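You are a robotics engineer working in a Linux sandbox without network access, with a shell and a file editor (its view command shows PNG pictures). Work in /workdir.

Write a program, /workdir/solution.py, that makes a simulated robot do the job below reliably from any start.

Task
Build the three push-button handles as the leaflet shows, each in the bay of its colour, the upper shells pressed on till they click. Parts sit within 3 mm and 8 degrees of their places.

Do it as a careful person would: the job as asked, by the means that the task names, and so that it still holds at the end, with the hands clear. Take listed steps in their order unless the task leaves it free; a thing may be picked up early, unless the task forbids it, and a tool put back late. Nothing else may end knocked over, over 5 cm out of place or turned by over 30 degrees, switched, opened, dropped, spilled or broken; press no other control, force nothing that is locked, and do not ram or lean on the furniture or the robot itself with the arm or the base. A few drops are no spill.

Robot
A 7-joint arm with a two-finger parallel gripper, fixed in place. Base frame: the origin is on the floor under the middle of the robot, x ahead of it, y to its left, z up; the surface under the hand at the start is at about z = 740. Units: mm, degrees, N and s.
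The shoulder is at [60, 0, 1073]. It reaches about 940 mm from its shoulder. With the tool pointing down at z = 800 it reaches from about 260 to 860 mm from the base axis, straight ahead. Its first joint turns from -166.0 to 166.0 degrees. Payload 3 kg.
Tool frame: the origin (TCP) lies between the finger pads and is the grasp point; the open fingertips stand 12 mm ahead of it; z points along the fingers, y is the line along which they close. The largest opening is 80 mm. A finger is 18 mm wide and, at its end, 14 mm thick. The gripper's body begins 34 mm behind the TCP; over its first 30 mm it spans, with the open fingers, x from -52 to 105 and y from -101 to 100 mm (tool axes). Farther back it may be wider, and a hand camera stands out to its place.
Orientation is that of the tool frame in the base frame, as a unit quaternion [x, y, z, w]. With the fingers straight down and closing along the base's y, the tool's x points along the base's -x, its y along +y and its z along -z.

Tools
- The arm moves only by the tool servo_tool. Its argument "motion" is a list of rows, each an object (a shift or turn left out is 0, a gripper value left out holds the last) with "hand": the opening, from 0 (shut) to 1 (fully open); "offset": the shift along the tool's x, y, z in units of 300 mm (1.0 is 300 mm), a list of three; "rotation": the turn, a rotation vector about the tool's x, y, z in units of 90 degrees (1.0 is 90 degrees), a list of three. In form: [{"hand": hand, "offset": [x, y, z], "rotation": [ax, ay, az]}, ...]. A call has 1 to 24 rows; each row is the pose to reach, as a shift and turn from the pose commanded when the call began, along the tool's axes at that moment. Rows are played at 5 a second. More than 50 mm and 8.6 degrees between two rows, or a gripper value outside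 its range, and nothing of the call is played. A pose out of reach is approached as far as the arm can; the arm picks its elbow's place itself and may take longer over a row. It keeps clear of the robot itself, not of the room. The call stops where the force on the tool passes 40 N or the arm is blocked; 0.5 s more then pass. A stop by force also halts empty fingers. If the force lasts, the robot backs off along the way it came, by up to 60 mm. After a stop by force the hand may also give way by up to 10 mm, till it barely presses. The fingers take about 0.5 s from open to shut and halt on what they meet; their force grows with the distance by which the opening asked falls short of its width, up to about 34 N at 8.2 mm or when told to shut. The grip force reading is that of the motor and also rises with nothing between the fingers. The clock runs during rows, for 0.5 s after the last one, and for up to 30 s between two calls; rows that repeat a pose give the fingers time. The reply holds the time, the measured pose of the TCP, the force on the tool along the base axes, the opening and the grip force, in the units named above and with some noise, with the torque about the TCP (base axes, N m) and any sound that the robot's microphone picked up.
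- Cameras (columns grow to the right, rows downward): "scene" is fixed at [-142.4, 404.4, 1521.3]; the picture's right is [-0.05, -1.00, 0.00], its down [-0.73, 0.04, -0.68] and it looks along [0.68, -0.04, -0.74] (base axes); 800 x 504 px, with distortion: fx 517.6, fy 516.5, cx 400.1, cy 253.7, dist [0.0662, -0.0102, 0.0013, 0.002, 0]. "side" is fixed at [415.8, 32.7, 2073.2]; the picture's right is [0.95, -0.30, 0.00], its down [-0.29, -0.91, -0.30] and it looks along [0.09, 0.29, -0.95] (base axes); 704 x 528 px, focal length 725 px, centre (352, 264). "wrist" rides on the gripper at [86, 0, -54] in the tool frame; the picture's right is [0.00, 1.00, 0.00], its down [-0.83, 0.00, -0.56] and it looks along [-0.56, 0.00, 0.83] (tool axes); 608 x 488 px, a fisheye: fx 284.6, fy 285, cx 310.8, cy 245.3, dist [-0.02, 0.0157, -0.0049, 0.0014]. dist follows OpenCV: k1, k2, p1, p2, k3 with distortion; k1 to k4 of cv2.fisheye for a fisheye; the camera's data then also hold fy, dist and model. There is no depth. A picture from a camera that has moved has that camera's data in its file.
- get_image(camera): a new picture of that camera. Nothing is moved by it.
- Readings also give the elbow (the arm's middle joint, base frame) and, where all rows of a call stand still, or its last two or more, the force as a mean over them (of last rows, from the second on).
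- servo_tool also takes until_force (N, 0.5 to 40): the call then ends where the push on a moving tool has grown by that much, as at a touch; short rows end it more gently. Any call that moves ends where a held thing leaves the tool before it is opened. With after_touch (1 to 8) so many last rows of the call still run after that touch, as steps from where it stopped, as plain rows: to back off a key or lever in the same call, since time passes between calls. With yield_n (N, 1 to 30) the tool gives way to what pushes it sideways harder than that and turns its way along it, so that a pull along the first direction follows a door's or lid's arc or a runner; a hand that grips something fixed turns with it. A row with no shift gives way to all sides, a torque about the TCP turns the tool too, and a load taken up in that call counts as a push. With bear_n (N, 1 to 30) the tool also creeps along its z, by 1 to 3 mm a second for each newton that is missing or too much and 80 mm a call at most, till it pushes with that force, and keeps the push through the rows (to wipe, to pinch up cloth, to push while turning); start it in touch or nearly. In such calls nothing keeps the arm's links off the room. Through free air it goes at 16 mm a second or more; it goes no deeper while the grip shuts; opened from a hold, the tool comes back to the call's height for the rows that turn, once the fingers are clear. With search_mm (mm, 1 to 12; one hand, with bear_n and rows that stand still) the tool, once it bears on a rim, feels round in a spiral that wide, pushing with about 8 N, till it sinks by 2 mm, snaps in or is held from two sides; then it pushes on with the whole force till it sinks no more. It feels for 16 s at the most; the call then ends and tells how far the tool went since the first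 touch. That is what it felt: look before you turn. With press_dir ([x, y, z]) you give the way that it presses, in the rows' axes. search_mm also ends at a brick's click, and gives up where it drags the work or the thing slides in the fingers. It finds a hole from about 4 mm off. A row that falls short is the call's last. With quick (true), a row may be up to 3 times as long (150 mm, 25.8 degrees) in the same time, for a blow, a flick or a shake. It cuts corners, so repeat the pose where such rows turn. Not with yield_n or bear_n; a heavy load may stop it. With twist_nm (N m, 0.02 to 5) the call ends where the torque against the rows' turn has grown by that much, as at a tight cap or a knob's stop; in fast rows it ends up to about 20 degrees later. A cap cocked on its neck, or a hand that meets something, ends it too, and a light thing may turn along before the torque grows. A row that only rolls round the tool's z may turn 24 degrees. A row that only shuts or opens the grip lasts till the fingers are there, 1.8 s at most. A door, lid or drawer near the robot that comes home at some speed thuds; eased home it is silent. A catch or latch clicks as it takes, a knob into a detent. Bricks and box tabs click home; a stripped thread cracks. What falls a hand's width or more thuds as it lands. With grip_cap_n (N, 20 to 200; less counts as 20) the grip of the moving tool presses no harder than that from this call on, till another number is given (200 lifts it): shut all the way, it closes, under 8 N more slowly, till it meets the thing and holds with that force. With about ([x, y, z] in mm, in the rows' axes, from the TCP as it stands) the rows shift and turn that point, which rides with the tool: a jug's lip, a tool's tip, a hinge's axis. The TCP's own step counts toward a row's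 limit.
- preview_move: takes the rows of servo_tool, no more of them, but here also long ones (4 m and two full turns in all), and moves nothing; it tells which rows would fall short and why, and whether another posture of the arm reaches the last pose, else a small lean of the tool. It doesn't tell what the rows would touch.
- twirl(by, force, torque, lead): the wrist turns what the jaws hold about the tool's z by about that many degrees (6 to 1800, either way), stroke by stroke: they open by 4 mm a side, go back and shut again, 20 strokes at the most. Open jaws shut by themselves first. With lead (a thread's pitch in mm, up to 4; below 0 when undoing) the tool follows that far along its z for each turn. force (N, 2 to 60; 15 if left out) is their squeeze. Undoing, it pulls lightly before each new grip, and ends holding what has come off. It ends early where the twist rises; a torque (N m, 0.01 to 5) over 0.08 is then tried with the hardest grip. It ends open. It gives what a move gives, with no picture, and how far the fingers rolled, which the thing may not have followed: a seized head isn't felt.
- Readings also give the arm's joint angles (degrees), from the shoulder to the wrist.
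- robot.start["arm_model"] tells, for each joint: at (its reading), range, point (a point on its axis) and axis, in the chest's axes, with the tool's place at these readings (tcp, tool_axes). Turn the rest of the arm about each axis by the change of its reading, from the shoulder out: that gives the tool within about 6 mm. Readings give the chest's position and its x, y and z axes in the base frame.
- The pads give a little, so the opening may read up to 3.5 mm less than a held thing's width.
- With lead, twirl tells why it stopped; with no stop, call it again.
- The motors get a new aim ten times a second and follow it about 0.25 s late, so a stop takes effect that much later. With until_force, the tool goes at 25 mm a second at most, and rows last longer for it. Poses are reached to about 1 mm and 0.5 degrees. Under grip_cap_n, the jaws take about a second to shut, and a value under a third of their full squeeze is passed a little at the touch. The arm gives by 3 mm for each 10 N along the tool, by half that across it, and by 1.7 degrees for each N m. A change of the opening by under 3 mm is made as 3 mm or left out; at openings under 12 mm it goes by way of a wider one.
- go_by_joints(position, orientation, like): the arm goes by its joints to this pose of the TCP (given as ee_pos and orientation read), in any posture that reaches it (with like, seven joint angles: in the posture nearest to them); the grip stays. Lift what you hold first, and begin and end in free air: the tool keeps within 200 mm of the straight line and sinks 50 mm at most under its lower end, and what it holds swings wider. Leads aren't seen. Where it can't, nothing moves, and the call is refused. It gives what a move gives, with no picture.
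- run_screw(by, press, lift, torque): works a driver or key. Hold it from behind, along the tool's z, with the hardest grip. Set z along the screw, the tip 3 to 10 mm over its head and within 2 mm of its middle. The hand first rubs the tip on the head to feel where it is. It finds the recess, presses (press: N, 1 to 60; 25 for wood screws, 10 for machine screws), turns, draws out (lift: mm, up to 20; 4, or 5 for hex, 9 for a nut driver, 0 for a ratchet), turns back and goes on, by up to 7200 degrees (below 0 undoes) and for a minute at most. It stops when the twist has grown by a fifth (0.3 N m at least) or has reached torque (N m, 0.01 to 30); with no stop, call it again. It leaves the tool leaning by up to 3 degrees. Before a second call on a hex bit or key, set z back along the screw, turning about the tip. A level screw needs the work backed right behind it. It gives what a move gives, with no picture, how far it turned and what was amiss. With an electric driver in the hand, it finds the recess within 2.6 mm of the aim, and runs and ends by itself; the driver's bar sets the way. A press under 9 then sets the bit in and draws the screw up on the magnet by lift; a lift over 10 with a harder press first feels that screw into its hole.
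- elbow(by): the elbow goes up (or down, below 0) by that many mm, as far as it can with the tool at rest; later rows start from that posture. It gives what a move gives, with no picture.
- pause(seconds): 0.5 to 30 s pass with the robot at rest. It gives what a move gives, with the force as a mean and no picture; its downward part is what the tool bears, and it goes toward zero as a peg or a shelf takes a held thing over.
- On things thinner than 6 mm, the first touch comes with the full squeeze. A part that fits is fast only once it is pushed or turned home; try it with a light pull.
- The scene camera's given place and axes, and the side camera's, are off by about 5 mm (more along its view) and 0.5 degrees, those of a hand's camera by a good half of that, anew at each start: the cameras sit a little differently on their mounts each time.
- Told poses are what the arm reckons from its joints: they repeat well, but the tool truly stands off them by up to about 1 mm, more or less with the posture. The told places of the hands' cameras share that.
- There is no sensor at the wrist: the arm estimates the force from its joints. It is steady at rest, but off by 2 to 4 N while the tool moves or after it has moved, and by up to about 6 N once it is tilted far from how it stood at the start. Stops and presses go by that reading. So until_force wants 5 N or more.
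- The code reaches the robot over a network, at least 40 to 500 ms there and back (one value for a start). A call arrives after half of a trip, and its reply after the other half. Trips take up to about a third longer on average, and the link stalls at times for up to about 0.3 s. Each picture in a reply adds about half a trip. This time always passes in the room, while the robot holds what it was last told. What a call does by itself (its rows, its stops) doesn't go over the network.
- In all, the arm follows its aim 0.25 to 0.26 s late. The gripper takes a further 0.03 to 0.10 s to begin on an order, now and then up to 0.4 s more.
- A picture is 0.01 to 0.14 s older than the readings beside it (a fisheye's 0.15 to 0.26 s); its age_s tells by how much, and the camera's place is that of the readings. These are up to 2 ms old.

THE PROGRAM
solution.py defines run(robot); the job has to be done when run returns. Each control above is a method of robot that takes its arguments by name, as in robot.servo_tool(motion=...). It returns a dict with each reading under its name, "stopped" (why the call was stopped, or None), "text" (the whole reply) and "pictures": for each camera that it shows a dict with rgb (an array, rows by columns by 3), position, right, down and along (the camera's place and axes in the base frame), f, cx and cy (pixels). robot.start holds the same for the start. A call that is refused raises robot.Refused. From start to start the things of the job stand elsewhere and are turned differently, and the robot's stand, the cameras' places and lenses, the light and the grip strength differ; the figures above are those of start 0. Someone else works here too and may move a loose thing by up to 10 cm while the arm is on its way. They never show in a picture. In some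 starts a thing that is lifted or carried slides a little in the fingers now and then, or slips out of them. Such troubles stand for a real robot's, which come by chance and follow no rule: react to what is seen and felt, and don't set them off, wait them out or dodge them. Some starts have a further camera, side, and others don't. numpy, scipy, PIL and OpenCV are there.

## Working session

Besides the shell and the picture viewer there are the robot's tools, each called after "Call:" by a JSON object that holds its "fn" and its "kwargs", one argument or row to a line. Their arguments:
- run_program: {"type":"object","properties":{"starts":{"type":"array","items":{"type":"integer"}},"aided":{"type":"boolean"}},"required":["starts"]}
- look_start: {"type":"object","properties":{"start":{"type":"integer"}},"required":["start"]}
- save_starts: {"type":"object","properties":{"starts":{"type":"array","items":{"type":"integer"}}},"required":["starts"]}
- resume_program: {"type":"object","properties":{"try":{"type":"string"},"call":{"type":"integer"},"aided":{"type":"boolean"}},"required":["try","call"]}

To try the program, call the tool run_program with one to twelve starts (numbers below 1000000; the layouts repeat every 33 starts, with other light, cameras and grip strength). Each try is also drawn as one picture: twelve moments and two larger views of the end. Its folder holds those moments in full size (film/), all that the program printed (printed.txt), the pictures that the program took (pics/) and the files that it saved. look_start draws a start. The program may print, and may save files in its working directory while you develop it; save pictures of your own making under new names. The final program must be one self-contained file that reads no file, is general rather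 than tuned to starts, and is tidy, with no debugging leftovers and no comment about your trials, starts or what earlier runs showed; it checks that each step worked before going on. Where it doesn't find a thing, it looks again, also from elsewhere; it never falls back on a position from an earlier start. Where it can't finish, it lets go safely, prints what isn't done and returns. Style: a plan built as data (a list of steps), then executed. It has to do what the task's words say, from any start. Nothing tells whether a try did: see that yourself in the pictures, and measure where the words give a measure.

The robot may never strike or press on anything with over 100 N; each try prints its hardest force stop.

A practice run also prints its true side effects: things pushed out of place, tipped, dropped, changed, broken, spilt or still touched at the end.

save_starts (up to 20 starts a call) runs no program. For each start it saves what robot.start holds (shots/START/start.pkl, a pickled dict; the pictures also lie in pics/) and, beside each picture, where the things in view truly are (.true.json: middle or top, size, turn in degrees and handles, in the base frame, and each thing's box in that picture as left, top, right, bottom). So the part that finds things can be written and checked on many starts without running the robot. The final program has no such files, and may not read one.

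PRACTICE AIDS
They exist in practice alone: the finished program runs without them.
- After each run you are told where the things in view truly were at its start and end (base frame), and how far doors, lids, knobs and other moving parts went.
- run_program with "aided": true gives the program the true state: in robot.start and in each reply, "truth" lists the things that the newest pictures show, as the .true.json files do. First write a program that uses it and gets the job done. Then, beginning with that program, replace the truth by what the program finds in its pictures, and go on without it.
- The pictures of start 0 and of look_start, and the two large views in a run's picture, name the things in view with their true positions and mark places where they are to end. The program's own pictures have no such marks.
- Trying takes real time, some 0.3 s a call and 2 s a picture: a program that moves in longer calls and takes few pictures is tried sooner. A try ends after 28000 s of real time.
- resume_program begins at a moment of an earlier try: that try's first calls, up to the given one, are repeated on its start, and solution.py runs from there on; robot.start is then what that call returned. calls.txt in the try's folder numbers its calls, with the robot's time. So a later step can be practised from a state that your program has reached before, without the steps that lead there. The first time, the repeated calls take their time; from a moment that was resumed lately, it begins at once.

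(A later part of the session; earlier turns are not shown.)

```bash
cd /workdir && cat src/d_models.py src/d_parts.py src/e_fit.py
```

```text
# ---------------------------------------------------------------- the kit
# Each part's frame is that of the finished handle: x away from the colour label, z up.

COLOURS = ("red", "yellow", "teal")
BAY_Y = {"red": 62.0, "yellow": 0.0, "teal": -62.0}
PLATE = 8.0


def rectangle(xs, ys, z):
    return loop(np.array([(xs[0], ys[0], z), (xs[1], ys[0], z), (xs[1], ys[1], z), (xs[0], ys[1], z)], float))


def shell_body(height):
    """A shell's outside with its round back at z = 0."""
    insets = [(7.7 - 7.7 * math.sin(a), 9 - 9 * math.cos(a)) for a in np.radians((0, 25, 47, 68, 90))]
    return np.vstack([rounded(39 - d, 17 - d, 11 - d, z) for d, z in insets + [(0, height)]])


def shell_walls(z0, z1):
    return ([box((-32, 32), (14.2 * s, 16.8 * s), (z0, z1)) for s in (1, -1)]
            + [box((36.2, 38.8), (-11, 11), (z0, z1))]
            + [box((-38.8, -36.2), (6.5 * s, 11 * s), (z0, z1)) for s in (1, -1)])


def inner_rim(z):
    return [(a, b) for a, b in loop(rounded(36, 14, 8, z)) if a[0] + b[0] > -71.9]


def in_notch(points):
    return (points[:, 0] < -38) & (np.abs(points[:, 1]) < 6.3)


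def lower_shell():
    ribs = [((x + d, 7.2 * s, 12), (x + d, 13.5 * s, 12)) for x in (-28.5, -8.5) for d in (-1.1, 1.1) for s in (1, -1)]
    ribs += [((x + d, -6, 9.2), (x + d, 6, 9.2)) for x in (-29, -9, -37.5) for d in (-1.5, 1.5)]
    ribs += [((-38.9, 6.3 * s, 15), (-36, 6.3 * s, 15)) for s in (1, -1)]
    pocket = [((23.5, -11, 11.6), (23.5, 11, 11.6)), ((21.4, -8, 12.4), (21.4, 8, 12.4))]
    for s in (1, -1):
        pocket += [((4, y * s, z), (20, y * s, z)) for y, z in ((9.4, 12.4), (11.5, 11.5))]
        pocket += [((x, 4.5 * s, z), (x, 11 * s, z)) for x, z in ((0.5, 11.5), (2.6, 12.2))]
    eye = np.vstack([ring(4.5, z, 41.5, 12) for z in (6, 10)])
    return Shape([shell_body(15), eye], [(inner_rim(15) + ribs + pocket, Z)], step=2,
                 skip=lambda p: in_notch(p) & (p[:, 2] > 9),
                 screens=shell_walls(8, 14.9) + [shell_body(9) * (0.99, 0.98, 0.97) + (0, 0, 0.1)])


def upper_shell():
    body = shell_body(15) * (1, 1, -1) + (0, 0, 15)
    lip = np.vstack([rounded(35, 13.5, 8, z, 3) for z in (-3, 1)])
    notch = [((-39, -6.3, 6.3), (-39, 6.3, 6.3))] + [((-39, 6.3 * s, 0), (-39, 6.3 * s, 6.3)) for s in (1, -1)]
    hole = [(a, b, n, unit(((12, 0, 0) - (a + b) / 2) * (1, 1, 0)))
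            for z, n in ((15.1, Z), (12.2, -Z)) for a, b in loop(ring(7.25, z, 12))]
    return Shape([body, lip], [(notch, -X), (inner_rim(0), -Z)], hole, step=2, screens=[box((-34, 34), (-13, 13), (1, 8))],
                 skip=lambda p: (in_notch(p) & (p[:, 2] < 6)) | (p[:, 2] < -0.1))


def socket():
    return Shape([box((-18, 18), (-6, 6), (-6, 6)), box((-14, -11), (-9, 9), (-9, 9))])


def catch():
    mouth = rectangle((-4.2, 4.2), (-4.2, 4.2), 19)
    foot = rectangle((-3.2, 3.2), (-3.2, 3.2), 0)
    return Shape([box((-8, 8), (-8, 8), (0, 19)), box((-13.4, -7), (-2.8, 2.8), (0, 11.7))], [(mouth, Z), (foot, -Z)])


def button():
    return Shape([np.vstack([ring(r, z) for r, z in rings]) for rings in (
        ((2, 0), (2.8, 1), (2.8, 9)), ((9.5, 8), (9.5, 10.5)), ((7, 9), (7, 18.5), (5.5, 20)))])


def jig(walls=True):
    pieces, labels = [box((-62, 62), (-100, 100), (-PLATE, 0))], []
    wall = ((0, 0), (0, 8), (1.2, 10.2), (4, 10.2), (4, 0))
    for y in BAY_Y.values():
        labels += rectangle((-58.5, -46.5), (y - 16, y + 16), 0.3)
        pieces.append([(-39.5 - d, y + w, z) for d, z in wall for w in (-18, 18)])
        for s in (1, -1):
            pieces += [[(e * x, y + s * (17.5 + d), z) for d, z in wall for x in (17.7, 42.5)] for e in (1, -1)]
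            pieces.append([(39.5 + d, y + s * w, z) for d, z in wall for w in (6, 18)])
    return Shape(pieces if walls else pieces[:1], [(labels, Z)], step=2.5, skip=lambda p: p[:, 2] < -1)


def board(half_width, fittings=()):
    return Shape([box((-110, 110), (-half_width, half_width), (0, 9))] + list(fittings), step=4, skip=lambda p: p[:, 2] < 1)


CUPS = [np.vstack([ring(7, z, -70, 12) for z in (8, 19)]) + (0, y, 0) for y in (-52, 0, 52)]
BOARDS = (board(85), board(80, CUPS + [box((56, 79), (-70, 70), (8, 19))]))
JIG, BARE_JIG = jig(), jig(walls=False)



TIP = 12.3


def fingers(gap, tip=TIP):
    """The convex pieces of both fingers in the tool frame."""
    h = gap / 2
    pieces = [box((-9, 9), (h, h + 14), (-6.5, tip)),
              np.vstack([box((-9, 9), (h + 7, h + 14), (-6.5,)), box((-10, 10), (h + 12, h + 26), (-23,))]),
              box((-10, 10), (h + 12, h + 26), (-34, -23))]
    return pieces + [p * (1, -1, 1) for p in pieces]

# ---------------------------------------------------------------- what is known of each kind of part


class Kind:
    """A kind of part.

    seat: its place in the bay; rests: the ways it can lie, upright first;
    coats: its colours in the order of painting, as (name, convex patch, the direction it shows from or None).
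    """

    def __init__(self, name, shape, seat, rests, coats):
        self.name, self.shape, self.seat, self.coats = name, shape, shift(*seat), coats
        self.is_shell, self.is_round = name in ("lower", "upper"), name == "button"
        self.rests = [shift(0, 0, -apply(R, shape.corners)[:, 2].min()) @ R for R in rests]
        step = 3.5 if self.is_shell else 2.0
        points, normals = skin(shape.pieces, step)
        outside = shape.distance(points + 0.3 * normals) > 0
        self.skin, self.normals, self.patch = points[outside], normals[outside], step ** 2
        self.paint = np.full(len(self.skin), coats[0][0], object)
        for paint, patch, _ in coats:
            self.paint[((self.skin > patch.min(0) - 0.1) & (self.skin < patch.max(0) + 0.1)).all(1)] = paint


def kinds():
    flat = np.eye(4)
    shell_rests = [flat, turn(X, 180), turn(X, 90), turn(X, -90)]
    lower, metal, white, black, upper = lower_shell(), socket(), catch(), button(), upper_shell()
    body, nose = white.pieces
    return [
        Kind("lower", lower, (0, 0, 0), shell_rests, [("own", p, None) for p in lower.pieces]),
        Kind("socket", metal, (-21, 0, 15), [turn(Y, 5.9), turn(Y, 90), turn(Y, -90)],
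             [("metal", p, None) for p in metal.pieces]),
        Kind("catch", white, (12, 0, 3), [flat, turn(X, 90), turn(X, -90), turn(Y, 90), turn(X, 180)],
             [("brass", nose, None), ("white", body, None), ("brass", np.minimum(nose, (-8.3, 9, 19)), -X)]),
        Kind("button", black, (12, 0, 14), [flat, turn(Y, 47), turn(Y, 107), turn(Y, 180)],
             [("dark", p, None) for p in black.pieces]),
        Kind("upper", upper, (0, 0, 15), shell_rests,
             [("own", p, None) for p in upper.pieces] + [("hole", ring(7, 15, 12), Z)])]


KINDS = {kind.name: kind for kind in kinds()}
SHELLS = [KINDS["lower"], KINDS["upper"]]
INNARDS = [KINDS["socket"], KINDS["catch"], KINDS["button"]]


class Part:
    """One part on the bench; bay is set once it has been put in."""

    def __init__(self, kind, colour, T):
        self.kind, self.colour, self.pose, self.bay = kind, colour, T, None

    @property
    def middle(self):
        return apply(self.pose, self.kind.shape.middle)

    @property
    def pieces(self):
        return self.kind.shape.placed(self.pose)
# ---------------------------------------------------------------- fitting shapes to the edges in pictures


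class Match:
    """The edges of a shape at pose T, each paired with the likeliest edge of the picture."""

    def __init__(self, view, shape, T, reach, blockers=()):
        index, outline = shape.seen(apply(inv(T), view.eye))
        points = apply(T, shape.points[index])
        pixels = view.project(points)
        keep = view.shows(pixels)
        for other, where in blockers:
            back = inv(where)
            keep &= ~other.screen.hides(apply(back, points), apply(back, view.eye), 0.3)
        self.index, self.outline, self.points, pixels = index[keep], outline[keep], points[keep], pixels[keep]
        slopes = (view.project(self.points[:, None] + 0.1 * np.eye(3)) - pixels[:, None]) / 0.1
        tangent = np.einsum("ni,nij->nj", shape.along[self.index] @ T[:3, :3].T, slopes)
        self.length = np.linalg.norm(tangent, axis=1) * shape.length[self.index]
        n = unit(tangent[:, ::-1] * (1, -1))
        self.slope = np.einsum("nij,nj->ni", slopes, n)
        steps = np.arange(-math.ceil(reach) - 1, math.ceil(reach) + 2)
        tensor = view.sample(pixels[:, None] + steps[:, None] * n[:, None], view.tensor)
        across = np.einsum("nsk,nk->ns", tensor, np.c_[n[:, 0] ** 2, 2 * n[:, 0] * n[:, 1], n[:, 1] ** 2])
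        straight = (across / (tensor[..., 0] + tensor[..., 2] + 1e-7))[:, 1:-1]
        g = np.sqrt(np.maximum(across, 0))
        before, here, after = g[:, :-2], g[:, 1:-1], g[:, 2:]
        offset = steps[1:-1] + np.clip((after - before) / (2 * (2 * here - before - after) + 1e-7), -0.5, 0.5)
        quality = ((here >= before) & (here > after)) * straight ** 2 * here ** 2 / (here ** 2 + 0.018 ** 2)
        best = (quality * here ** 0.35 * np.exp(-(offset / reach) ** 2)).argmax(1)
        rows = np.arange(len(best))
        self.offset, self.quality = offset[rows, best], quality[rows, best]
        self.weight = self.length * self.quality / (1 + (self.offset / (0.4 * reach)) ** 2) ** 1.5
        self.hit = self.quality * np.exp(-0.5 * (self.offset / 0.8) ** 2)

    def rows(self, T):
        """How the offsets change when the shape shifts along and turns about the axes of T."""
        return np.c_[self.slope @ T[:3, :3], np.cross(self.points - T[:3, 3], self.slope) @ T[:3, :3]]



def adjust(views, shape, T, reaches, mm=30.0, degrees=30.0, blockers=(), slack=0.5):
    """The pose near T at which a shape's edges lie on those of the pictures, and the pose that each picture sees.

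    mm, degrees: how far it may be from T, along and about the base axes; slack: how far a camera's place may be off.
    """
    count, middle = len(views), shape.middle
    prior = np.diag(np.r_[np.broadcast_to(mm, 3), np.radians(np.broadcast_to(degrees, 3)), [slack] * 3 * count] ** -2.0)
    centre, start, x = apply(T, middle), T, np.zeros(6 + 3 * count)
    seen = [T] * count
    for reach in reaches:
        H, b = prior.copy(), -prior @ x
        for k, view in enumerate(views):
            m = Match(view, shape, seen[k], reach, blockers)
            J = np.zeros((len(m.offset), len(x)))
            J[:, :6], J[:, 6 + 3 * k:9 + 3 * k] = m.rows(pose(apply(T, middle))), m.slope
            weight = m.weight / max(1.0, reach / 2) ** 2
            H, b = H + J.T @ (J * weight[:, None]), b + J.T @ (weight * m.offset)
        x = x + np.linalg.solve(H, b)
        T = about(centre, twist(x[:6])) @ start
        seen = [pose(offset) @ T for offset in x[6:].reshape(-1, 3)]
    return T, seen


def agreement(views, shape, T, blockers=()):
    """The share of the shape's visible edges that the pictures show there."""
    matches = [Match(view, shape, T, 2, blockers) for view in views]
    return sum(m.hit @ m.length for m in matches) / (sum(m.length.sum() for m in matches) + 20)


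def calibrate(views, T):
    """How the camera sits on its mount, and the jig's pose, from pictures taken with the hand turned."""
    mount = np.eye(4)
    prior = np.diag([1e-1] * 3 + [1e4] * 3 + [1e-3] * 6)
    for reach in (16, 16, 14, 12, 10, 8, 6, 5, 4, 3, 2.5, 2, 2, 2):
        H, b = prior.copy(), np.zeros(12)
        for view in views:
            m = Match(view, JIG if reach < 3 else BARE_JIG, T, reach)
            J = np.c_[-m.rows(view.pose), m.rows(T)]
            H, b = H + J.T @ (J * m.weight[:, None]), b + J.T @ (m.weight * m.offset)
        step = np.linalg.solve(H, b)
        mount, T = mount @ twist(step[:6]), T @ twist(step[6:])
        for view in views:
            view.pose = view.told @ mount
    return mount, T
```

```bash
cd /workdir && cat src/f_colour.py src/g_kin.py src/h_bench.py src/i_arm.py
```

```text
# ---------------------------------------------------------------- colours, and finding the jig by them

WARM = np.array([0.6, -0.8], np.float32)


def colour_shares(tint):
    """How much each pixel looks like each of the colours on the bench."""
    a, b = tint[..., 0], tint[..., 1]
    warmth = tint @ WARM
    red, teal = ramp(a + 0.8 * b, 0.2, 0.45), ramp(-a, 0.2, 0.45)
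    yellow = ramp(-b - 0.6 * np.maximum(a, 0), 0.42, 0.62)
    plain = ramp(warmth, 0.25, 0.1)
    return {"red": red, "teal": teal, "yellow": yellow, "grey": plain * (1 - teal) * (1 - red),
            "wood": np.clip(1 - red - teal - yellow - plain, 0, 1)}


def spot_jig(view, level, warmth):
    """The likeliest rough pose of the grey plate with its three labels, and a score from 0 to 1.

    warmth: the colour cast supposed for the camera.
    """
    cell = 4.0
    places = grid(np.arange(-400, 1050, cell), np.arange(-1000, 1000, cell), level + PLATE)
    pixels = view.project(places)
    shown = view.shows(pixels) & ((places - view.eye) @ view.pose[:3, 2] > 0)
    tint = view.tint(pixels) - warmth * WARM
    shares = {k: np.where(shown, s, 0.25).astype(np.float32) for k, s in colour_shares(tint).items()}
    around = [a + (b - a) * u for a, b in rectangle((-72, 72), (-110, 110), 0) for u in np.arange(0, 1, 0.1)]
    pattern = [("grey", grid(np.arange(-36, 57, 8), np.arange(-92, 93, 12)), 0.375), ("wood", np.array(around), 0.25)]
    pattern += [(c, grid([-52.5], BAY_Y[c] + np.arange(-12, 13, 4)), 0.125) for c in COLOURS]
    labelled = cv2.dilate(shares["red"] + shares["teal"], np.ones((51, 51))) > 0.5
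    likely = labelled & (cv2.blur(shares["grey"], (25, 25)) > 0.45)
    likely[:35] = likely[-35:] = likely[:, :35] = likely[:, -35:] = False
    cells = np.flatnonzero(likely)
    best = (0.0, None)
    for yaw in range(0, 360, 4) if len(cells) else ():
        score = 0
        for colour, points, weight in pattern:
            steps = np.round(apply(turn(Z, yaw), points.reshape(-1, 3)) / cell).astype(int) @ (shown.shape[1], 1, 0)
            score = score + weight * shares[colour].ravel()[cells[:, None] + steps].mean(1)
        if score.max() > best[0]:
            best = (score.max(), pose(places.reshape(-1, 3)[cells[score.argmax()]]) @ turn(Z, yaw))
    return best
# ---------------------------------------------------------------- the arm's joints


class Kinematics:
    """The arm's links for any joint angles, and joint angles with the elbow up for any tool pose."""

    def __init__(self, start):
        model = start["arm_model"]
        chest = pose(start["chest position"], np.array(start["chest axes"], float).T)
        self.at = np.radians(model["at"])
        self.range = np.radians(model["range"])
        self.axes = unit(np.array(model["axis"]) @ chest[:3, :3].T)
        self.points = apply(chest, model["point"])
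        self.tool = tool_pose(start)
        self.cross = np.cross(np.eye(3)[None], self.axes[:, None])
        self.shoulder = self.points[0]

    def chain(self, q):
        """For postures q (n x 7, radians): the joints' points and axes, and the tool's poses."""
        angle = (q - self.at)[..., None, None]
        turns = np.eye(3) + np.sin(angle) * self.cross + (1 - np.cos(angle)) * (self.cross @ self.cross)
        R, t = np.tile(np.eye(3), (len(q), 1, 1)), np.zeros((len(q), 3))
        points, axes = np.empty((len(q), 7, 3)), np.empty((len(q), 7, 3))
        for j in range(7):
            points[:, j], axes[:, j] = R @ self.points[j] + t, R @ self.axes[j]
            R = R @ turns[:, j]
            t = points[:, j] - R @ self.points[j]
        T = np.tile(np.eye(4), (len(q), 1, 1))
        T[:, :3, :3], T[:, :3, 3] = R @ self.tool[:3, :3], R @ self.tool[:3, 3] + t
        return points, axes, T

    def solve(self, goals):
        """Postures for tool poses, and whether each one reaches its pose."""
        goals = np.asarray(goals).reshape(-1, 4, 4)
        out = goals[:, :3, 3] - 200 * goals[:, :3, 2] - self.shoulder
        q = np.tile(np.radians([0.0, 30, 0, 100, 0, 50, 0]), (len(goals), 1))
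        q[:, 0] = np.arctan2(out[:, 1], out[:, 0])
        rest = self.chain(q)[2][:, :3, :3].transpose(0, 2, 1) @ goals[:, :3, :3]
        roll = np.arctan2(rest[:, 1, 0] - rest[:, 0, 1], rest[:, 0, 0] + rest[:, 1, 1])
        middle = self.range[6].mean()
        q[:, 6] = (roll - middle + np.pi) % (2 * np.pi) - np.pi + middle
        low, high = self.range[:, 0] + 0.06, self.range[:, 1] - 0.06
        low[3] = math.radians(31)
        free = [0, 1, 3, 4, 5, 6]
        for step in range(21):
            points, axes, T = self.chain(q)
            error = np.c_[goals[:, :3, 3] - T[:, :3, 3],
                          200 * Rotation.from_matrix(goals[:, :3, :3] @ T[:, :3, :3].transpose(0, 2, 1)).as_rotvec()]
            if step == 20 or np.abs(error).max() < 0.02:
                break
            J = np.concatenate([np.cross(axes, T[:, None, :3, 3] - points), 200 * axes], 2)[:, free]
            move = np.linalg.solve(J @ J.transpose(0, 2, 1) + 30 * np.eye(6), J @ error[..., None])[..., 0]
            q[:, free] += move / np.maximum(1, np.abs(move).max(1, keepdims=True) / 0.5)
            q = np.clip(q, low, high)
        return q, np.abs(error).max(1) < 0.5


# ---------------------------------------------------------------- the bench and the room that the hand needs
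# The furniture is given in the jig's frame: the jig is screwed to the bench.

TABLE = ((-390, 195), (-412, 352))
FURNITURE = [
    box((-470, 520), (-560, -425), (-PLATE, 2000)),  # side wall
    box((430, 520), (-560, 800), (-PLATE, 2000)),  # back wall
    box((-92, 117), (355, 487), (-PLATE, 16)),  # the other kit's board
    box((-75, 105), (368, 475), (-PLATE, 65)),  # its parts
    box((-70, 70), (515, 700), (-PLATE, 40)),  # its jig
] + [np.vstack([box((196, 400), ys, (-PLATE,)), box((350, 360), ys, (262,))])  # the leaflets
     for ys in ((-213, 213), (353, 780))]

FINGER_SKIN = np.vstack([skin(fingers(0)[:1], 4)[0], skin(fingers(0)[1:3], 8)[0]])
BODY_SKIN = np.vstack([
    skin([np.vstack([box((-20, 20), (-101, 101), (-34,)), box((-31, 31), (-101, 101), (-70, -100))])], 13)[0],
    skin([box((72, 107), (-20, 20), (-83, -49)), box((-52, -29), (-17, 17), (-83, -47)),
          box((30, 75), (-8, 8), (-100, -65))], 13)[0],
    skin([np.vstack([ring(1, z) * (48, 92, 1) for z in (-100, -160)]),
          np.vstack([ring(52, z) for z in (-160, -275)])], 30)[0]])
BALL = unit(np.array([p for p in itertools.product((-1, 0, 1), repeat=3) if any(p)]))
CAMERA = np.array([86.0, 0, -54])


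def finger_points(gap):
    one = FINGER_SKIN + (0, gap / 2, 0)
    return np.vstack([one, one * (1, -1, 1)])


class Relief:
    """The height of everything on the bench, on a millimetre grid in the jig's frame."""

    ORIGIN = np.array([-470, -560])

    def __init__(self, frame, heights=None):
        self.frame, self.back = frame, inv(frame)
        self.heights = np.full((990, 1360), -PLATE, np.float32) if heights is None else heights
        self.widened = {0: self.heights}

    def plus(self, pieces):
        """A copy with further convex pieces (base frame) standing on it."""
        heights = self.heights.copy()
        for piece in pieces:
            hull = ConvexHull(apply(self.back, piece) - np.r_[self.ORIGIN, 0])
            low = np.maximum(np.floor(hull.min_bound[:2]), 0).astype(int)
            high = np.minimum(np.ceil(hull.max_bound[:2]) + 1, heights.shape).astype(int)
            if (high <= low).any():
                continue
            x, y = np.ogrid[low[0]:high[0], low[1]:high[1]]
            top = np.full(high - low, hull.max_bound[2], np.float32)
            for a, b, c, d in hull.equations[hull.equations[:, 2] > 0.02]:
                np.minimum(top, -(a * x + b * y + d) / c, out=top)
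            inside = np.zeros(top.shape, np.uint8)
            outline = cv2.convexHull(np.round(16 * (hull.points[:, :2] - low)[:, ::-1]).astype(np.int32))
            cv2.fillConvexPoly(inside, outline, 1, shift=4)
            window = heights[low[0]:high[0], low[1]:high[1]]
            np.maximum(window, top, out=window, where=inside > 0)
        return Relief(self.frame, heights)

    def above(self, points, radius=0):
        """How high each point stands over all that is within a radius of it."""
        if radius not in self.widened:
            disc = cv2.getStructuringElement(cv2.MORPH_ELLIPSE, (2 * radius + 1,) * 2)
            self.widened[radius] = cv2.dilate(self.heights, disc)
        local = apply(self.back, points)
        cell = np.clip(local[..., :2] - self.ORIGIN + 0.5, 0, np.array(self.heights.shape) - 1).astype(int)
        return local[..., 2] - self.widened[radius][cell[..., 0], cell[..., 1]]

    def clears(self, poses, points, radius, height):
        return self.above(spread(poses, points), radius).min(1) >= height

# ---------------------------------------------------------------- moving


class Stuck(Exception):
    """A step could not be done this time."""


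class Arm:
    """Moves of the tool, all given as poses in the base frame."""

    def __init__(self, robot):
        self.robot = robot
        self.kinematics = Kinematics(robot.start)
        self.reading = robot.start
        self.mount = None

    @property
    def at(self):
        return tool_pose(self.reading)

    @property
    def gap(self):
        return self.reading["finger_gap"]

    def line(self, goal, step=30.0, gap=None, **options):
        """Go straight to a pose; tells whether the move ran to its end."""
        while True:
            change = inv(self.at) @ goal
            offset, rotation = change[:3, 3], np.degrees(rotvec(change))
            n = max(1, math.ceil(np.linalg.norm(offset) / step), math.ceil(np.linalg.norm(rotation) / 6))
            rows = [{"offset": (offset * k / n / 300).tolist(), "rotation": (rotation * k / n / 90).tolist()}
                    for k in range(1, min(n, 24) + 1)]
            if gap is not None:
                rows[0]["hand"] = gap / 80
            self.reading = self.robot.servo_tool(motion=rows, **options)
            if n <= 24 or self.reading["stopped"]:
                return not self.reading["stopped"]

    def set_gap(self, gap, **options):
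        self.reading = self.robot.servo_tool(motion=[{"hand": min(1.0, gap / 80)}], **options)

    def picture(self):
        self.reading = self.robot.pause(seconds=0.5)
        return View(self.robot.get_image(camera="wrist")["pictures"]["wrist"], self.mount, self.reading)

    def links_clear(self, relief, joints, margin):
        """Whether the wrist and the forearm keep off everything, for each set of joint points."""
        elbow, wrist = joints[:, 3], joints[:, 4]
        balls = [wrist[:, None] + 68 * BALL] + [(wrist + (elbow - wrist) * k)[:, None] + 60 * BALL for k in (0.25, 0.5)]
        return relief.above(np.concatenate(balls, 1), 12).min(1) >= margin

    def reaches(self, relief, tools):
        """Which tool poses the arm can take with its links clear."""
        if not len(tools):
            return np.zeros(0, bool)
        postures, fine = self.kinematics.solve(tools)
        return fine & self.links_clear(relief, self.kinematics.chain(postures)[0], 5)

    def way_is_free(self, relief, postures, points):
        """Whether a move by the joints through these postures keeps clear, or no less so than its ends are."""
        way = np.vstack([np.linspace(a, b, 8 + int(np.abs(b - a).max() * 25)) for a, b in zip(postures, postures[1:])])
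        joints, _, tools = self.kinematics.chain(way)
        moved = spread(tools, points)
        for radius, height in ((4, 4), (12, 12)):
            slack = relief.above(moved, radius).min(1)
            if slack.min() < height <= slack[[0, -1]].min():
                return False
        return relief.above(moved, 1).min() > 1 and self.links_clear(relief, joints, 0).all()

    def travel(self, relief, goal, load=None):
        """Go to a pose through free air, over everything between; load: points of what the fingers hold."""
        start = self.at
        points = np.vstack([finger_points(self.gap)[::3], BODY_SKIN] + ([] if load is None else [load]))
        for rise, via in itertools.product((0, 25, 60, 120), (False, True)):
            up, over = shift(0, 0, rise) @ start, shift(0, 0, rise) @ goal
            stops = [over]
            if via:
                middle = apply(relief.frame, (-120, 0, 0))
                stops = [pose(np.r_[0.4 * T[:2, 3] + 0.6 * middle[:2], T[2, 3]], T[:3, :3]) for T in (up, over)] + stops
            postures, fine = self.kinematics.solve([up] + stops)
            here = np.radians(self.reading["joint angles"])
            first = here if rise == 0 or not fine[0] else postures[0]
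            if fine[1:].all() and self.way_is_free(relief, np.vstack([first, postures[1:]]), points):
                break
        else:
            raise Stuck("no free way for the hand")
        if rise and not self.line(up):
            raise Stuck("the hand met something on its way up")
        for stop, posture in zip(stops, postures[1:]):
            try:
                self.reading = self.robot.go_by_joints(
                    position=stop[:3, 3].tolist(), like=np.degrees(posture).tolist(),
                    orientation=Rotation.from_matrix(stop[:3, :3]).as_quat().tolist())
            except self.robot.Refused:
                self.line(stop)
            if self.reading["stopped"]:
                raise Stuck("the hand met something on its way")
        if rise and not self.line(goal):
            raise Stuck("the hand met something on its way down")
```

```bash
cd /workdir && cat src/j_find.py dev/p2.py dev/t12.py dev/t10.py dev/data.py dev/lib.py dev/truth.py dev/build.sh
```

```text
# ---------------------------------------------------------------- finding the boards and the parts

LEAFLET_FACES = [np.array([(195, y, -PLATE), (352, y, 262), (420, y, -PLATE)]) for y in (-214, 214, 352)]
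LEAFLET_FACES += [np.array([(195, a, -PLATE), (195, b, -PLATE), (352, b, 262), (352, a, 262)])
                  for a, b in ((-214, 214), (352, 700))]
SCREWS = [ring(5.5, 0, x, 10) + (0, y, 0) for x in (-54, 54) for y in (-92, 92)]
BINS = 8


def fill(layer, view, points, value):
    pixels = np.clip(view.project(points), -2000, 2000)
    cv2.fillConvexPoly(layer, cv2.convexHull(np.round(pixels * 8).astype(np.int32)), value, shift=3)


def traced(view, T, sides):
    """The outline of a flat face in the picture, whose sides the lens bends (in eighths of a pixel)."""
    outline = np.vstack([np.linspace(a, b, 40) for a, b in sides])
    return [np.round(8 * np.clip(view.project(apply(T, outline)), -2000, 2000)).astype(np.int32)]


def surroundings(layer, where):
    """At each pixel, the usual value of a layer on the marked pixels round about."""
    size = layer.shape[::-1]
    overall = np.median(layer[where > 0]) if where.any() else layer.mean()

    def smooth(values):
        small = cv2.resize(values.astype(np.float32), None, fx=1 / 8, fy=1 / 8, interpolation=cv2.INTER_AREA)
        return cv2.resize(cv2.GaussianBlur(small, (0, 0), 3), size)

    return ((smooth(layer * where) + 0.01 * overall) / (smooth(where) + 0.01)).astype(np.float32)


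class Evidence:
    """What a picture shows beyond the bench, the jig and the things that are known already."""

    def __init__(self, view, jig, boards, parts):
        self.view = view
        self.open, self.plate, self.lines, self.labels = np.zeros((4,) + view.usable.shape, np.uint8)
        self.mark_furniture(jig, boards)
        for part in parts:
            self.explain(part)
        tint = view.tint(np.stack(np.indices(view.usable.shape)[::-1], -1))
        light, warmth = view.image.mean(2), tint @ WARM
        shares = colour_shares(tint)
        coloured = np.maximum.reduce([shares[c] for c in COLOURS])
        bare_wood = self.open * (1 - self.plate) * (shares["wood"] > 0.8)
        plain = ramp(surroundings(warmth, bare_wood) - warmth, 0.07, 0.18) * (1 - coloured)
        shade = light / surroundings(light, bare_wood)
        plate_shade = light / surroundings(light, self.open * self.plate * (1 - self.lines))
        dark = np.where(self.plate, ramp(plate_shade, 0.5, 0.35), ramp(shade, 0.9, 0.65) * (0.3 + 0.7 * plain))
        dark = dark * (1 - coloured)
        dull = (1 - self.lines) * (ramp(plate_shade, 0.95, 0.8) - 0.5)
        hole = ramp(shade, 0.7, 0.4)
        likings = {c: 2 * shares[c] - 1 for c in COLOURS}
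        likings.update(dark=2 * dark - 1, hole=4 * hole - 1.5, brass=4 * shares["yellow"] - 1.5,
                       white=np.where(self.plate, -dark - coloured, 1.8 * plain - 0.8 - 1.5 * dark),
                       metal=np.where(self.plate, dull, 1.3 * plain - 0.3) - dark - coloured)
        self.likings = {name: (layer * (1 - self.labels)).astype(np.float16) for name, layer in likings.items()}
        strength = view.tensor[..., 0] + view.tensor[..., 2]
        self.busy = strength / (strength + 0.03 ** 2)

    def mark_furniture(self, jig, boards):
        """Mark where parts can show, where the jig's plate is, and the edges that the furniture makes."""
        view = self.view
        cv2.fillPoly(self.open, traced(view, jig, rectangle((-388, 330), (-414, 353), -PLATE)), 1, shift=3)
        for face in LEAFLET_FACES:
            cv2.fillPoly(self.open, traced(view, jig, loop(face)), 0, shift=3)
        self.open &= view.usable
        for z in (0, -PLATE):
            cv2.fillPoly(self.plate, traced(view, jig, rectangle((-62, 62), (-100, 100), z)), 1, shift=3)
        for shape, T in [(JIG, jig)] + boards:
            slab, *fittings = shape.pieces
            for z in (slab[:, 2].min(), slab[:, 2].max()):
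                rim = rectangle(*np.c_[shape.low, shape.high][:2], z)
                cv2.polylines(self.lines, traced(view, T, rim), True, 1, 2, shift=3)
            for piece in fittings + (SCREWS if shape is JIG else []):
                fill(self.lines, view, apply(T, piece), 1)
        for y in BAY_Y.values():
            cv2.fillPoly(self.labels, traced(view, jig, rectangle((-59.5, -45.5), (y - 17, y + 17), 0)), 1, shift=3)
        self.lines = cv2.dilate(self.lines | self.labels, np.ones((3, 3), np.uint8))

    def explain(self, part):
        taken = np.zeros_like(self.open)
        for piece in part.pieces:
            fill(taken, self.view, piece, 1)
        self.open &= 1 - cv2.dilate(taken, np.ones((5, 5), np.uint8))

    def liking(self, colour, window=np.s_[:, :]):
        """From -1 to 1, how much more each pixel looks like this colour than like the ground that is there."""
        return self.likings[colour][window].astype(np.float32) * self.open[window]

    def window(self, pixels, margin):
        """The corner and the slices of the part of the picture round some pixels."""
        size, pixels = np.array(self.open.shape[::-1]), pixels.reshape(-1, 2)
        low = np.clip(pixels.min(0) - margin, 0, size - 2).astype(int)
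        high = np.clip(pixels.max(0) + margin, low + 2, size).astype(int)
        return low, np.s_[low[1]:high[1], low[0]:high[0]]

    def edges(self, window):
        """For each direction, how near a new edge that runs across it is."""
        tensor = self.view.tensor[window]
        angle = np.arange(BINS) * np.pi / BINS
        across = tensor @ np.array([np.cos(angle) ** 2, np.sin(2 * angle), np.sin(angle) ** 2], np.float32)
        total = tensor[..., :1] + tensor[..., 2:]
        layers = (across / (total + 1e-7)) ** 3 * across / (across + 0.03 ** 2)
        fresh = (self.open[window] & (1 - self.lines[window]))[..., None]
        return cv2.GaussianBlur(np.where(fresh, layers - 0.15, 0).astype(np.float32), (0, 0), 1.3)

    def merit(self, point):
        """How well the picture shows the surroundings of a point."""
        view = self.view
        around = point + 14 * np.vstack([np.eye(3), -np.eye(3)[:2]])
        sight = view.eye - point
        distance = np.linalg.norm(sight)
        return view.shows(view.project(around)).mean() ** 4 * ramp(sight[2] / distance, 0.25, 0.6) * 150 / distance


def best_views(evidence, point, count=3):
    """The few pictures that show a point best, from directions that differ."""
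    merit = np.array([e.merit(point) for e in evidence])
    sights = unit([e.view.eye - point for e in evidence])
    chosen = []
    while len(chosen) < count and merit.max() > 0.12:
        chosen.append(evidence[merit.argmax()])
        merit = merit * ramp(np.linalg.norm(sights - sights[merit.argmax()], axis=1), 0.05, 0.5)
    return chosen


def fused(evidence, layers, places):
    """A map over places, averaged from the pictures that show each one from near by."""
    total = weights = 0
    for e, layer in zip(evidence, layers):
        pixels = e.view.project(places)
        weight = e.view.shows(pixels) * (170 / np.linalg.norm(places - e.view.eye, axis=-1)) ** 4
        total, weights = total + weight * e.view.sample(pixels, layer), weights + weight
    return (total / (weights + 0.03)).astype(np.float32)


def find_boards(views, jig):
    """The two light boards, by the step in brightness round their rims."""
    cell = 3.0
    places = apply(jig, grid(np.arange(-400, 330, cell), np.arange(-430, 370, cell), 1))
    slopes = weights = 0
    for view in views:
        pixels = view.project(places)
        light = cv2.GaussianBlur(np.log(view.sample(pixels).mean(-1) + 20), (0, 0), 1)
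        shown = cv2.erode(view.shows(pixels).astype(np.uint8), np.ones((7, 7), np.uint8))
        weight = (shown * (170 / np.linalg.norm(places - view.eye, axis=-1)) ** 4)[..., None]
        slopes, weights = slopes + weight * np.tanh(np.stack(np.gradient(light), -1) / 0.06), weights + weight
    slopes = (slopes / (weights + 0.03)).astype(np.float32)
    scores = []
    for yaw in range(0, 180, 3):
        rim = np.zeros((101, 101, 2), np.float32)
        for a, b in rectangle((-110, 110), (-82.5, 82.5), 0):
            i, j, _ = np.round(apply(turn(Z, yaw), np.linspace(a, b, 40)) / cell + 50).astype(int).T
            rim[i, j] = apply(turn(Z, yaw + 90), unit(b - a))[:2] / 160
        scores.append(sum(cv2.filter2D(slopes[..., k], -1, rim[..., k], borderType=cv2.BORDER_CONSTANT) for k in (0, 1)))
    scores, boards = np.array(scores), []
    scores[:, np.linalg.norm(places - jig[:3, 3], axis=-1) < 120] = 0
    for _ in BOARDS:
        k, i, j = np.unravel_index(scores.argmax(), scores.shape)
        scores[:, np.linalg.norm(places - places[i, j], axis=-1) < 150] = 0
        near = sorted(views, key=lambda v: np.linalg.norm(v.eye - places[i, j]))[:6]
        near = [v for v in views if np.linalg.norm(v.eye - places[i, j]) < 330] or near
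        T = pose(places[i, j], jig[:3, :3]) @ shift(0, 0, -9) @ turn(Z, 3 * k)
        T = adjust(near, BOARDS[0], T, (10, 8, 6), (10, 10, 0.02), (0.002, 0.002, 5))[0]
        tries = [(shape, adjust(near, shape, T @ turn(Z, flip), (6, 4, 2), (10, 10, 0.02), (0.002, 0.002, 5))[0])
                 for shape, flip in ((BOARDS[0], 0), (BOARDS[1], 0), (BOARDS[1], 180))]
        boards.append(max(tries, key=lambda t: agreement(near, *t) + 0.15 * (t[0] is BOARDS[1])))
    return boards


def attitudes(kind):
    """The ways a part may lie, turned about the vertical or propped up by an edge, with its lowest point at 0."""
    props = [turn(Y, a) for a in (-32, -16, 16, 32) + ((-48, 44) if kind.name == "socket" else ())]
    props += [turn(X, a) for a in (-20, 20)]
    props = props if kind.name != "catch" else [turn(axis, a) for axis in (X, Y) for a in (-28, 28)]
    ways = kind.rests + [prop @ kind.rests[0] for prop in props if not kind.is_round]
    ways += [turn(Y, a) for a in (20, 75, 135) if kind.is_round]
    poses = []
    for way in ways:
        middle = apply(way, kind.shape.middle)
        way = shift(-middle[0], -middle[1], -apply(way, kind.shape.corners)[:, 2].min()) @ way
        spun = kind.is_round and abs(way[2, 2]) > 0.99
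        poses += [turn(Z, yaw) @ way for yaw in range(0, 1 if spun else 360, 10 if kind.is_shell else 15)]
    return np.array(poses)


ATTITUDES = {name: attitudes(kind) for name, kind in KINDS.items()}


def guesses(kind, colour, evidence, point, levels, radius, count):
    """The likeliest rough poses of a part near a point, tried in every attitude and on each level."""
    shape = kind.shape
    poses = np.concatenate([shift(point[0], point[1], z) @ ATTITUDES[kind.name] for z in levels])
    moves = grid(*[np.linspace(-radius, radius, 2 * math.ceil(radius / 2.2) + 1)] * 2).reshape(-1, 3)
    moves = moves[np.linalg.norm(moves, axis=1) < 1.1 * radius]
    pick = np.random.default_rng(0)
    edge = pick.permutation(len(shape.points))[:170 if not kind.is_round else 300]
    spot = pick.permutation(len(kind.skin))[:170]
    paints, paint = np.unique(kind.paint[spot], return_inverse=True)
    score = np.zeros((len(poses), len(moves)), np.float32)
    for e in evidence:
        view = e.view
        steps = np.round(view.project(point + moves) - view.project(point)).astype(int)
        points, spots = spread(poses, shape.points[edge]), spread(poses, kind.skin[spot])
        pixels, spot_pixels = view.project(points), view.project(spots)
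        along = view.project(spread(poses, shape.points[edge] + shape.along[edge])) - pixels
        low, window = e.window(pixels, np.abs(steps).max() + 8)
        layers = [e.liking(colour if p == "own" else p, window) for p in paints]
        pad = np.abs(steps).max() + 1
        table = np.pad(np.dstack([e.edges(window)] + layers), ((pad, pad), (pad, pad), (0, 0)))
        sight = np.einsum("hi,hij->hj", unit(view.eye - point)[None], poses[:, :3, :3])
        a, b = sight @ shape.left[edge].T, sight @ shape.right[edge].T
        shown = (a * b < 0) | (shape.sharp[edge] & (np.minimum(a, b) > 0.15))
        scale = view.focal[0] / np.linalg.norm(view.eye - point)
        weight = np.c_[shown * np.linalg.norm(along, axis=-1) * shape.length[edge] * len(shape.points) / len(edge),
                       np.maximum(sight @ kind.normals[spot].T, 0) * kind.patch * scale / 5 * len(kind.skin) / len(spot)]
        layer = np.c_[np.round(np.arctan2(along[..., 0], -along[..., 1]) * BINS / np.pi).astype(int) % BINS,
                      np.tile(BINS + paint, (len(poses), 1))]
        cells = np.clip(np.round(np.concatenate([pixels, spot_pixels], 1)) - low, 0, np.array(layers[0].shape[::-1]) - 1)
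        cells = cells.astype(int) + pad
        strides = np.array([table.shape[2], table.shape[2] * table.shape[1]])
        index, offsets, table = cells @ strides + layer, steps @ strides, table.ravel()
        for h, used in enumerate(weight > 0):
            score[h] += weight[h, used].astype(np.float32) @ table[index[h, used, None] + offsets]
    found = []
    score = score - np.abs(score) * 0.1 * (poses[:, 2, 2:3] < 0.5) * kind.is_shell
    for h in np.argsort(-score.max(1)):
        T = pose(moves[score[h].argmax()]) @ poses[h]
        if all(differs(kind, T, other, 5, 25) for other in found):
            found.append(T)
            if len(found) == count:
                break
    return found


def mismatch(kind, A, B):
    """Distance and angle between two poses of a part, leaving out turns that change nothing."""
    distance = np.linalg.norm(apply(A, kind.shape.middle) - apply(B, kind.shape.middle))
    if kind.is_round:
        return distance, math.degrees(math.acos(np.clip(A[:3, 2] @ B[:3, 2], -1, 1)))
    return distance, min(apart(A @ turn(X, roll), B)[1] for roll in range(0, 360 if kind.name == "socket" else 1, 90))


def differs(kind, A, B, mm, degrees):
    distance, angle = mismatch(kind, A, B)
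    return distance > mm or angle > degrees


class Sighting:
    """A part's pose fitted to some pictures, with how well it accounts for them.

    level: keep the part's tilt as it is given.
    """

    def __init__(self, kind, colour, T, evidence, level=False, reaches=(6, 4, 3, 2, 2)):
        self.kind, self.colour, self.level = kind, colour, level
        degrees = (0.01, 0.01, 10) if level else 10
        self.pose, seen = adjust([e.view for e in evidence], kind.shape, T, reaches, 3, degrees)
        totals = sum(self.weigh(e, T) for e, T in zip(evidence, seen))
        hits, length, paint, area, stray, self.brass = totals
        self.edges, self.paint = hits / (length + 20), paint / (area + 1)
        self.rating = hits - 0.3 * length + paint - stray
        self.rating += abs(self.rating) * (0.08 * level - 0.1 * (kind.is_shell and self.pose[2, 2] < 0.5))

    def weigh(self, e, T):
        view, kind = e.view, self.kind
        m = Match(view, kind.shape, T, 2)
        pixels = view.project(m.points)
        fresh = view.sample(pixels, e.open, cv2.INTER_NEAREST) * (1 - 0.75 * view.sample(pixels, e.lines, cv2.INTER_NEAREST))
        eye = apply(inv(T), view.eye)
        scale = view.focal[0] / np.linalg.norm(eye)
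        corner, window = e.window(view.project(apply(T, kind.shape.corners)), 3)
        painted = np.zeros_like(e.open)
        names = sorted({coat[0] for coat in kind.coats})
        for name, patch, facing in kind.coats:
            if facing is None or (eye - patch.mean(0)) @ facing > 0:
                fill(painted, view, apply(T, patch), names.index(name) + 1)
        paint = {name: e.liking(self.colour if name == "own" else name, window)[painted[window] == number].sum()
                 for number, name in enumerate(names, 1)}
        inside = (painted[window] * e.open[window] > 0).astype(np.uint8)
        area = inside.sum()
        for column, row in np.round(pixels - corner).astype(int):
            cv2.circle(inside, (column, row), round(1.3 * scale + 1), 0, -1)
        stray = (e.busy[window] * inside).sum()
        return np.array([(m.hit * fresh) @ m.length, fresh @ m.length, sum(paint.values()) / (5 * scale),
                         area / (5 * scale), stray / (5 * scale), paint.get("brass", 0) / scale ** 2])


def nearest_rest(kind, T):
    """The nearest way of lying on a flat top: its number, the angle to it, and the pose so levelled."""
    up = T[2, :3]
    if kind.is_round:
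        spins = [turn(Z, heading(up) - 180)]
    else:
        spins = [turn(X, roll) for roll in range(0, 360 if kind.name == "socket" else 1, 90)]
    options = [(number, apply(spin, rest[2, :3])) for number, rest in enumerate(kind.rests) for spin in spins]
    number, resting_up = max(options, key=lambda option: option[1] @ up)
    levelled = about(apply(T, kind.shape.middle), align(T[:3, :3] @ resting_up, Z)) @ T
    return number, apart(T, levelled)[1], levelled


def identify(kinds, colour, evidence, point, levels, radius, seeds=(), count=8):
    """The sighting that best accounts for what the pictures show near a point."""
    found = []
    for kind in kinds:
        starts = guesses(kind, colour, evidence, point, levels, radius, count) + list(seeds)
        tries = sorted((Sighting(kind, colour, T, evidence) for T in starts), key=lambda s: -s.rating)
        for sighting in tries[:3]:
            found.append(Sighting(kind, colour, sighting.pose, evidence, reaches=(5, 4, 3, 2, 2)))
            _, angle, levelled = nearest_rest(kind, found[-1].pose)
            if angle < (24 if kind.is_round else 5 if kind.is_shell else 10):
                found.append(Sighting(kind, colour, levelled, evidence, True, (4, 3, 2, 2)))
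    return max(found, key=lambda s: s.rating)


def levels_near(relief, point):
    """The heights of the tops that a part near a point may rest on."""
    around = point + grid(*[np.arange(-12, 13, 4)] * 2).reshape(-1, 3)
    heights = np.sort(around[:, 2] - relief.above(around))
    levels = [heights[0]]
    for z in heights[:-3]:
        if z > levels[-1] + 5:
            levels.append(z)
    return levels[:3]


def peaks(evidence, relief, colour, tried):
    """The places where the pictures most suggest a shell of this colour, or a small part if colour is None."""
    cell = 3.0
    places = apply(relief.frame, grid(np.arange(-388, 330, cell), np.arange(-412, 353, cell)))
    places[..., 2] += np.minimum(-relief.above(places), 1) + 10
    if colour:
        layers = [np.maximum(e.liking(colour), 0) for e in evidence]
    else:
        layers = [e.busy * (1 - e.lines) * e.open + 0.5 * np.maximum(0, np.maximum(e.liking("dark"), e.liking("metal")))
                  for e in evidence]
    layers = [cv2.blur(layer, (5, 5)) for layer in layers]
    score = cv2.GaussianBlur(fused(evidence, layers, places), (0, 0), (13 if colour else 6) / cell)
    score[cv2.dilate(score, np.ones((5, 5))) > score] = 0
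    for point in tried:
        score[np.linalg.norm((places - point)[..., :2], axis=-1) < 8] = 0
    order = np.argsort(-score, axis=None)[:25]
    return [(score.flat[k], places.reshape(-1, 3)[k]) for k in order if score.flat[k] > 0.04]


def looking(target, yaw, pitch, slant, distance):
    axes = turn(Z, yaw) @ turn(Y, -pitch) @ DOWN
    sight = apply(turn(Z, yaw) @ turn(Y, -slant), -Z)
    return pose(target - distance * sight - apply(axes, CAMERA)) @ axes

import pickle
def run(robot):
    arm=Arm(robot); log=[]
    v=View(robot.start['pictures']['scene'])
    sc,J=max((spot_jig(v,740,w) for w in (0.06,0.18)),key=lambda a:a[0])
    relief=Relief(J).plus([apply(J,p) for p in FURNITURE+[box((-300,200),(-400,350),(-8,35))]])
    h=heading(J[:3,0])
    def snap(tag,T):
        try: arm.travel(relief,T)
        except Stuck as e: print(tag,e); return
        arm.reading=robot.pause(seconds=0.5); p=robot.get_image(camera='wrist')['pictures']['wrist']
        log.append((tag,{k:v for k,v in arm.reading.items() if k!='pictures'},p)); return View(p,None,arm.reading)
    v=snap('jig',looking(J[:3,3],h,0,20,230))
    sc,J=max((spot_jig(v,740,w) for w in (0.06,0.18)),key=lambda a:a[0]); print(sc)
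    J=adjust([v],JIG,J,(10,8,6,4,3,2),spread_mm=(30,30,1),spread_deg=(0.1,0.1,10)); print(J.round(2),agreement([v],JIG,J))
    h=heading(J[:3,0]); J=pose(J[:3,3])@turn(Z,h)
    relief=Relief(J).plus([apply(J,p) for p in FURNITURE+[box((-300,200),(-400,350),(-8,35))]])
    for yaw,pitch,slant in ((-80,-15,10),(-80,20,42),(0,20,42),(80,20,42),(80,-15,10),(165,0,30)):
        snap('cal',looking(J[:3,3],h+yaw,pitch,slant,170))
    for k,x in enumerate((-270,-120,20)):
        for y in (300,150,0,-150,-290)[::1 if k%2==0 else -1]:
            T=looking(apply(J,(x,y,-8)),h,0,0,175)
            if not arm.reaches(relief,T[None])[0]: T=looking(apply(J,(x-20,y,-8)),h,15,0,175)
            snap('survey',T)
    pickle.dump((J,{k:v for k,v in robot.start.items()},log),open('log.pkl','wb'))
from t10 import *
def report(s,f,v):
    c=apply(f.pose,f.kind.shape.middle); t=min(parts(s),key=lambda t:np.linalg.norm(c-t['centre'])); d=c-t['centre']; T=f.pose
    dy=(heading(T[:3,0])-90-t['yaw']+180)%360-180; tl=np.degrees(np.arccos(np.clip(T[2,2],-1,1))); k=f.kind.name
    bad=kind_of(t)!=k or np.abs(d).max()>2.5 or (abs(dy)>6 and k!='button' and t['tilt']<60) or (abs(tl-t['tilt'])>6 and not(k=='socket' and t['tilt']==90))
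    if bad or f.edges<0.5 or f.rating<200: print(s,'FALSE' if np.linalg.norm(d)>15 else 'BAD' if bad else 'ok','peak %.2f'%v,k,'r %.0f e %.2f p %.2f b %.0f'%(f.rating,f.edges,f.paint,f.brass),d,'yaw %.0f tilt %.0f/%d'%(dy,tl,t['tilt']))
for s in map(int,sys.argv[1:]):
    J,V,n=prep(s); t0=time.time(); B=find_boards(V,J); E=[Evidence(v,J,B,[]) for v in V]
    R=Relief(J).plus(JIG.placed(J)+[p for b,T in B for p in b.placed(T)])
    for col in COLOURS:
        for k in range(2):
            v,p=peaks(E,R,col,[])[0]; f=identify(SHELLS,col,best_views(E,p,4),p,levels_near(R,p)[:2],10,count=5); report(s,f,v)
            for e in E: e.explain(Part(f.kind,col,f.pose))
    P=peaks(E,R,None,[]); print(np.array([v for v,p in P]))
    got=[]
    for v,p in P[:13]:
        if any(np.linalg.norm((p-q)[:2])<17 for q in got): continue
        f=identify(INNARDS,None,best_views(E,p,4),p,levels_near(R,p),11); report(s,f,v)
        if f.rating>100:
            got.append(apply(f.pose,f.kind.shape.middle))
            for e in E: e.explain(Part(f.kind,None,f.pose))
    print(time.time()-t0)
from data import *
def prep(s):
    J,mount,V,n,st=load(s)
    pl=apply(J,grid(np.arange(-36,57,4),np.arange(-92,93,4)).reshape(-1,3))
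    cast=np.median(np.vstack([v.tint(v.project(pl)) for v in V[:n]]),0)
    for v in V: v.cast=cast
    return J,V,n
NM={'lower shell':'lower','upper shell':'upper','shaft socket':'socket','white catch':'catch','push button':'button'}
def kind_of(t): return [v for k,v in NM.items() if t['name'].endswith(k)][0]
if __name__=='__main__':
  ims=[]
  for s in map(int,sys.argv[1:]):
    J,V,n=prep(s); B=find_boards(V,J); print('boards',[(BOARDS.index(b),T[:2,3].round(),round(heading(T[:3,0])),round(float(agreement(V,b,T)),2)) for b,T in B])
    E=[Evidence(v,J,B,[]) for v in V]
    for t in parts(s)[:15]:
        k=kind_of(t); c=np.array(t['centre'])+(3,-3,0); ev=best_views(E,c,4); col=t['name'].split()[0]; t0=time.time()
        res=[identify([KINDS[q]],col,ev,c,(740,749),10) for q in (('lower','upper') if k in ('lower','upper') else ('socket','catch','button'))]
        res.sort(key=lambda r:r[1].name!=k); r,kk,T=res[0]; C=apply(T,kk.shape.corners)
        dy=(heading(T[:3,0])-90-t['yaw']+180)%360-180; tl=np.degrees(np.arccos(T[2,2])); d=apply(T,kk.shape.middle)-t['centre']
        bad=np.abs(d).max()>2.5 or (abs(dy)>6 and k!='button' and t['tilt']<60) or (abs(tl-t['tilt'])>8 and not(k=='socket' and t['tilt']==90)) or max(q[0][0] for q in res[1:])>0.8*r[0]
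        if bad or r[1]<0.5:
          print(s,k,len(ev),np.array(r),'others',[(q[1].name,np.array(q[0])) for q in res[1:]],'d',d,'yaw %.0f tilt %.0f/%d'%(dy,tl,t['tilt']))
          ims+=[overlay(e.view,[(kk.shape,T)],half=65 if kk.is_shell else 40,k=2 if kk.is_shell else 3.25) for e in (ev*3)[:3]]
  sheet(ims,6)
from lib import *
from truth import truth,parts
def load(s):
    f=sorted(glob.glob(f'/workdir/runs/*_start{s}/log.pkl'))[-1]
    J,st,log=pickle.load(open(f,'rb'))
    V=[View(p,None,r) for t,r,p in log]
    n=sum(t!='survey' for t,r,p in log)
    mount,J=calibrate(V[:n],J)
    V=[View(p,mount,r) for t,r,p in log]
    return J,mount,V,n,st
import glob,pickle,json,sys,time
sys.path.insert(0,'/workdir/dev')
for _f in sorted(glob.glob('/workdir/src/*.py')):
    exec(compile(open(_f).read(),_f,'exec'))
np.set_printoptions(precision=2,suppress=True,linewidth=170)
def loadpic(path):
    p=json.load(open(path.replace('.png','.json'))); p['rgb']=cv2.imread(path)[:,:,::-1].copy(); return p
def overlay(v,items,centre=None,half=80,k=4,flip=True,dots=True):
    c=v.project(centre if centre is not None else apply(items[0][1],items[0][0].middle))
    M=np.array([[k,0,k*(half-c[0])],[0,k,k*(half-c[1])]],float)
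    if flip: M=np.array([[-k,0,k*(half+c[0])],[0,-k,k*(half+c[1])]],float)
    n=int(2*half*k)
    im=cv2.warpAffine(np.clip(v.image,0,255).astype(np.uint8)[:,:,::-1],M,(n,n),flags=cv2.INTER_CUBIC)
    if dots:
      for (sh,T),col in zip(items,itertools.cycle([(0,255,0),(255,0,255),(255,255,0)])):
        i,o=sh.seen(apply(inv(T),v.eye)); uv=v.project(apply(T,sh.points[i]))@M[:,:2].T+M[:,2]
        for q in uv:
            if np.abs(q).max()<1e4: cv2.circle(im,(int(q[0]*8),int(q[1]*8)),7,col,-1,cv2.LINE_AA,3)
    return im
def sheet(ims,cols,path='/workdir/v/a.png'):
    ims=list(ims)
    while len(ims)%cols: ims.append(np.zeros_like(ims[0]))
    cv2.imwrite(path,np.vstack([np.hstack(ims[i:i+cols]) for i in range(0,len(ims),cols)]))
import json,glob,numpy as np
NAMES=('lower shell','upper shell','shaft socket','white catch','push button')
def truth(s):
    th={}
    for f in glob.glob(f'/workdir/shots/{s%33}/pics/*.true.json')+glob.glob(f'/workdir/shots/{s%33+33}/pics/*.true.json'):
        for t in json.load(open(f))['things']:
            t.pop('box',0); th[(t['name'],tuple(t['centre']))]=t
    return list(th.values())
def parts(s): return [t for t in truth(s) if t['name'].endswith(NAMES)]
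#!/bin/bash
# usage: build.sh [extra files appended]
cd /workdir; cat src/*.py "$@" > solution.py; python3 -c "import ast;ast.parse(open('solution.py').read())" && wc -l solution.py
```

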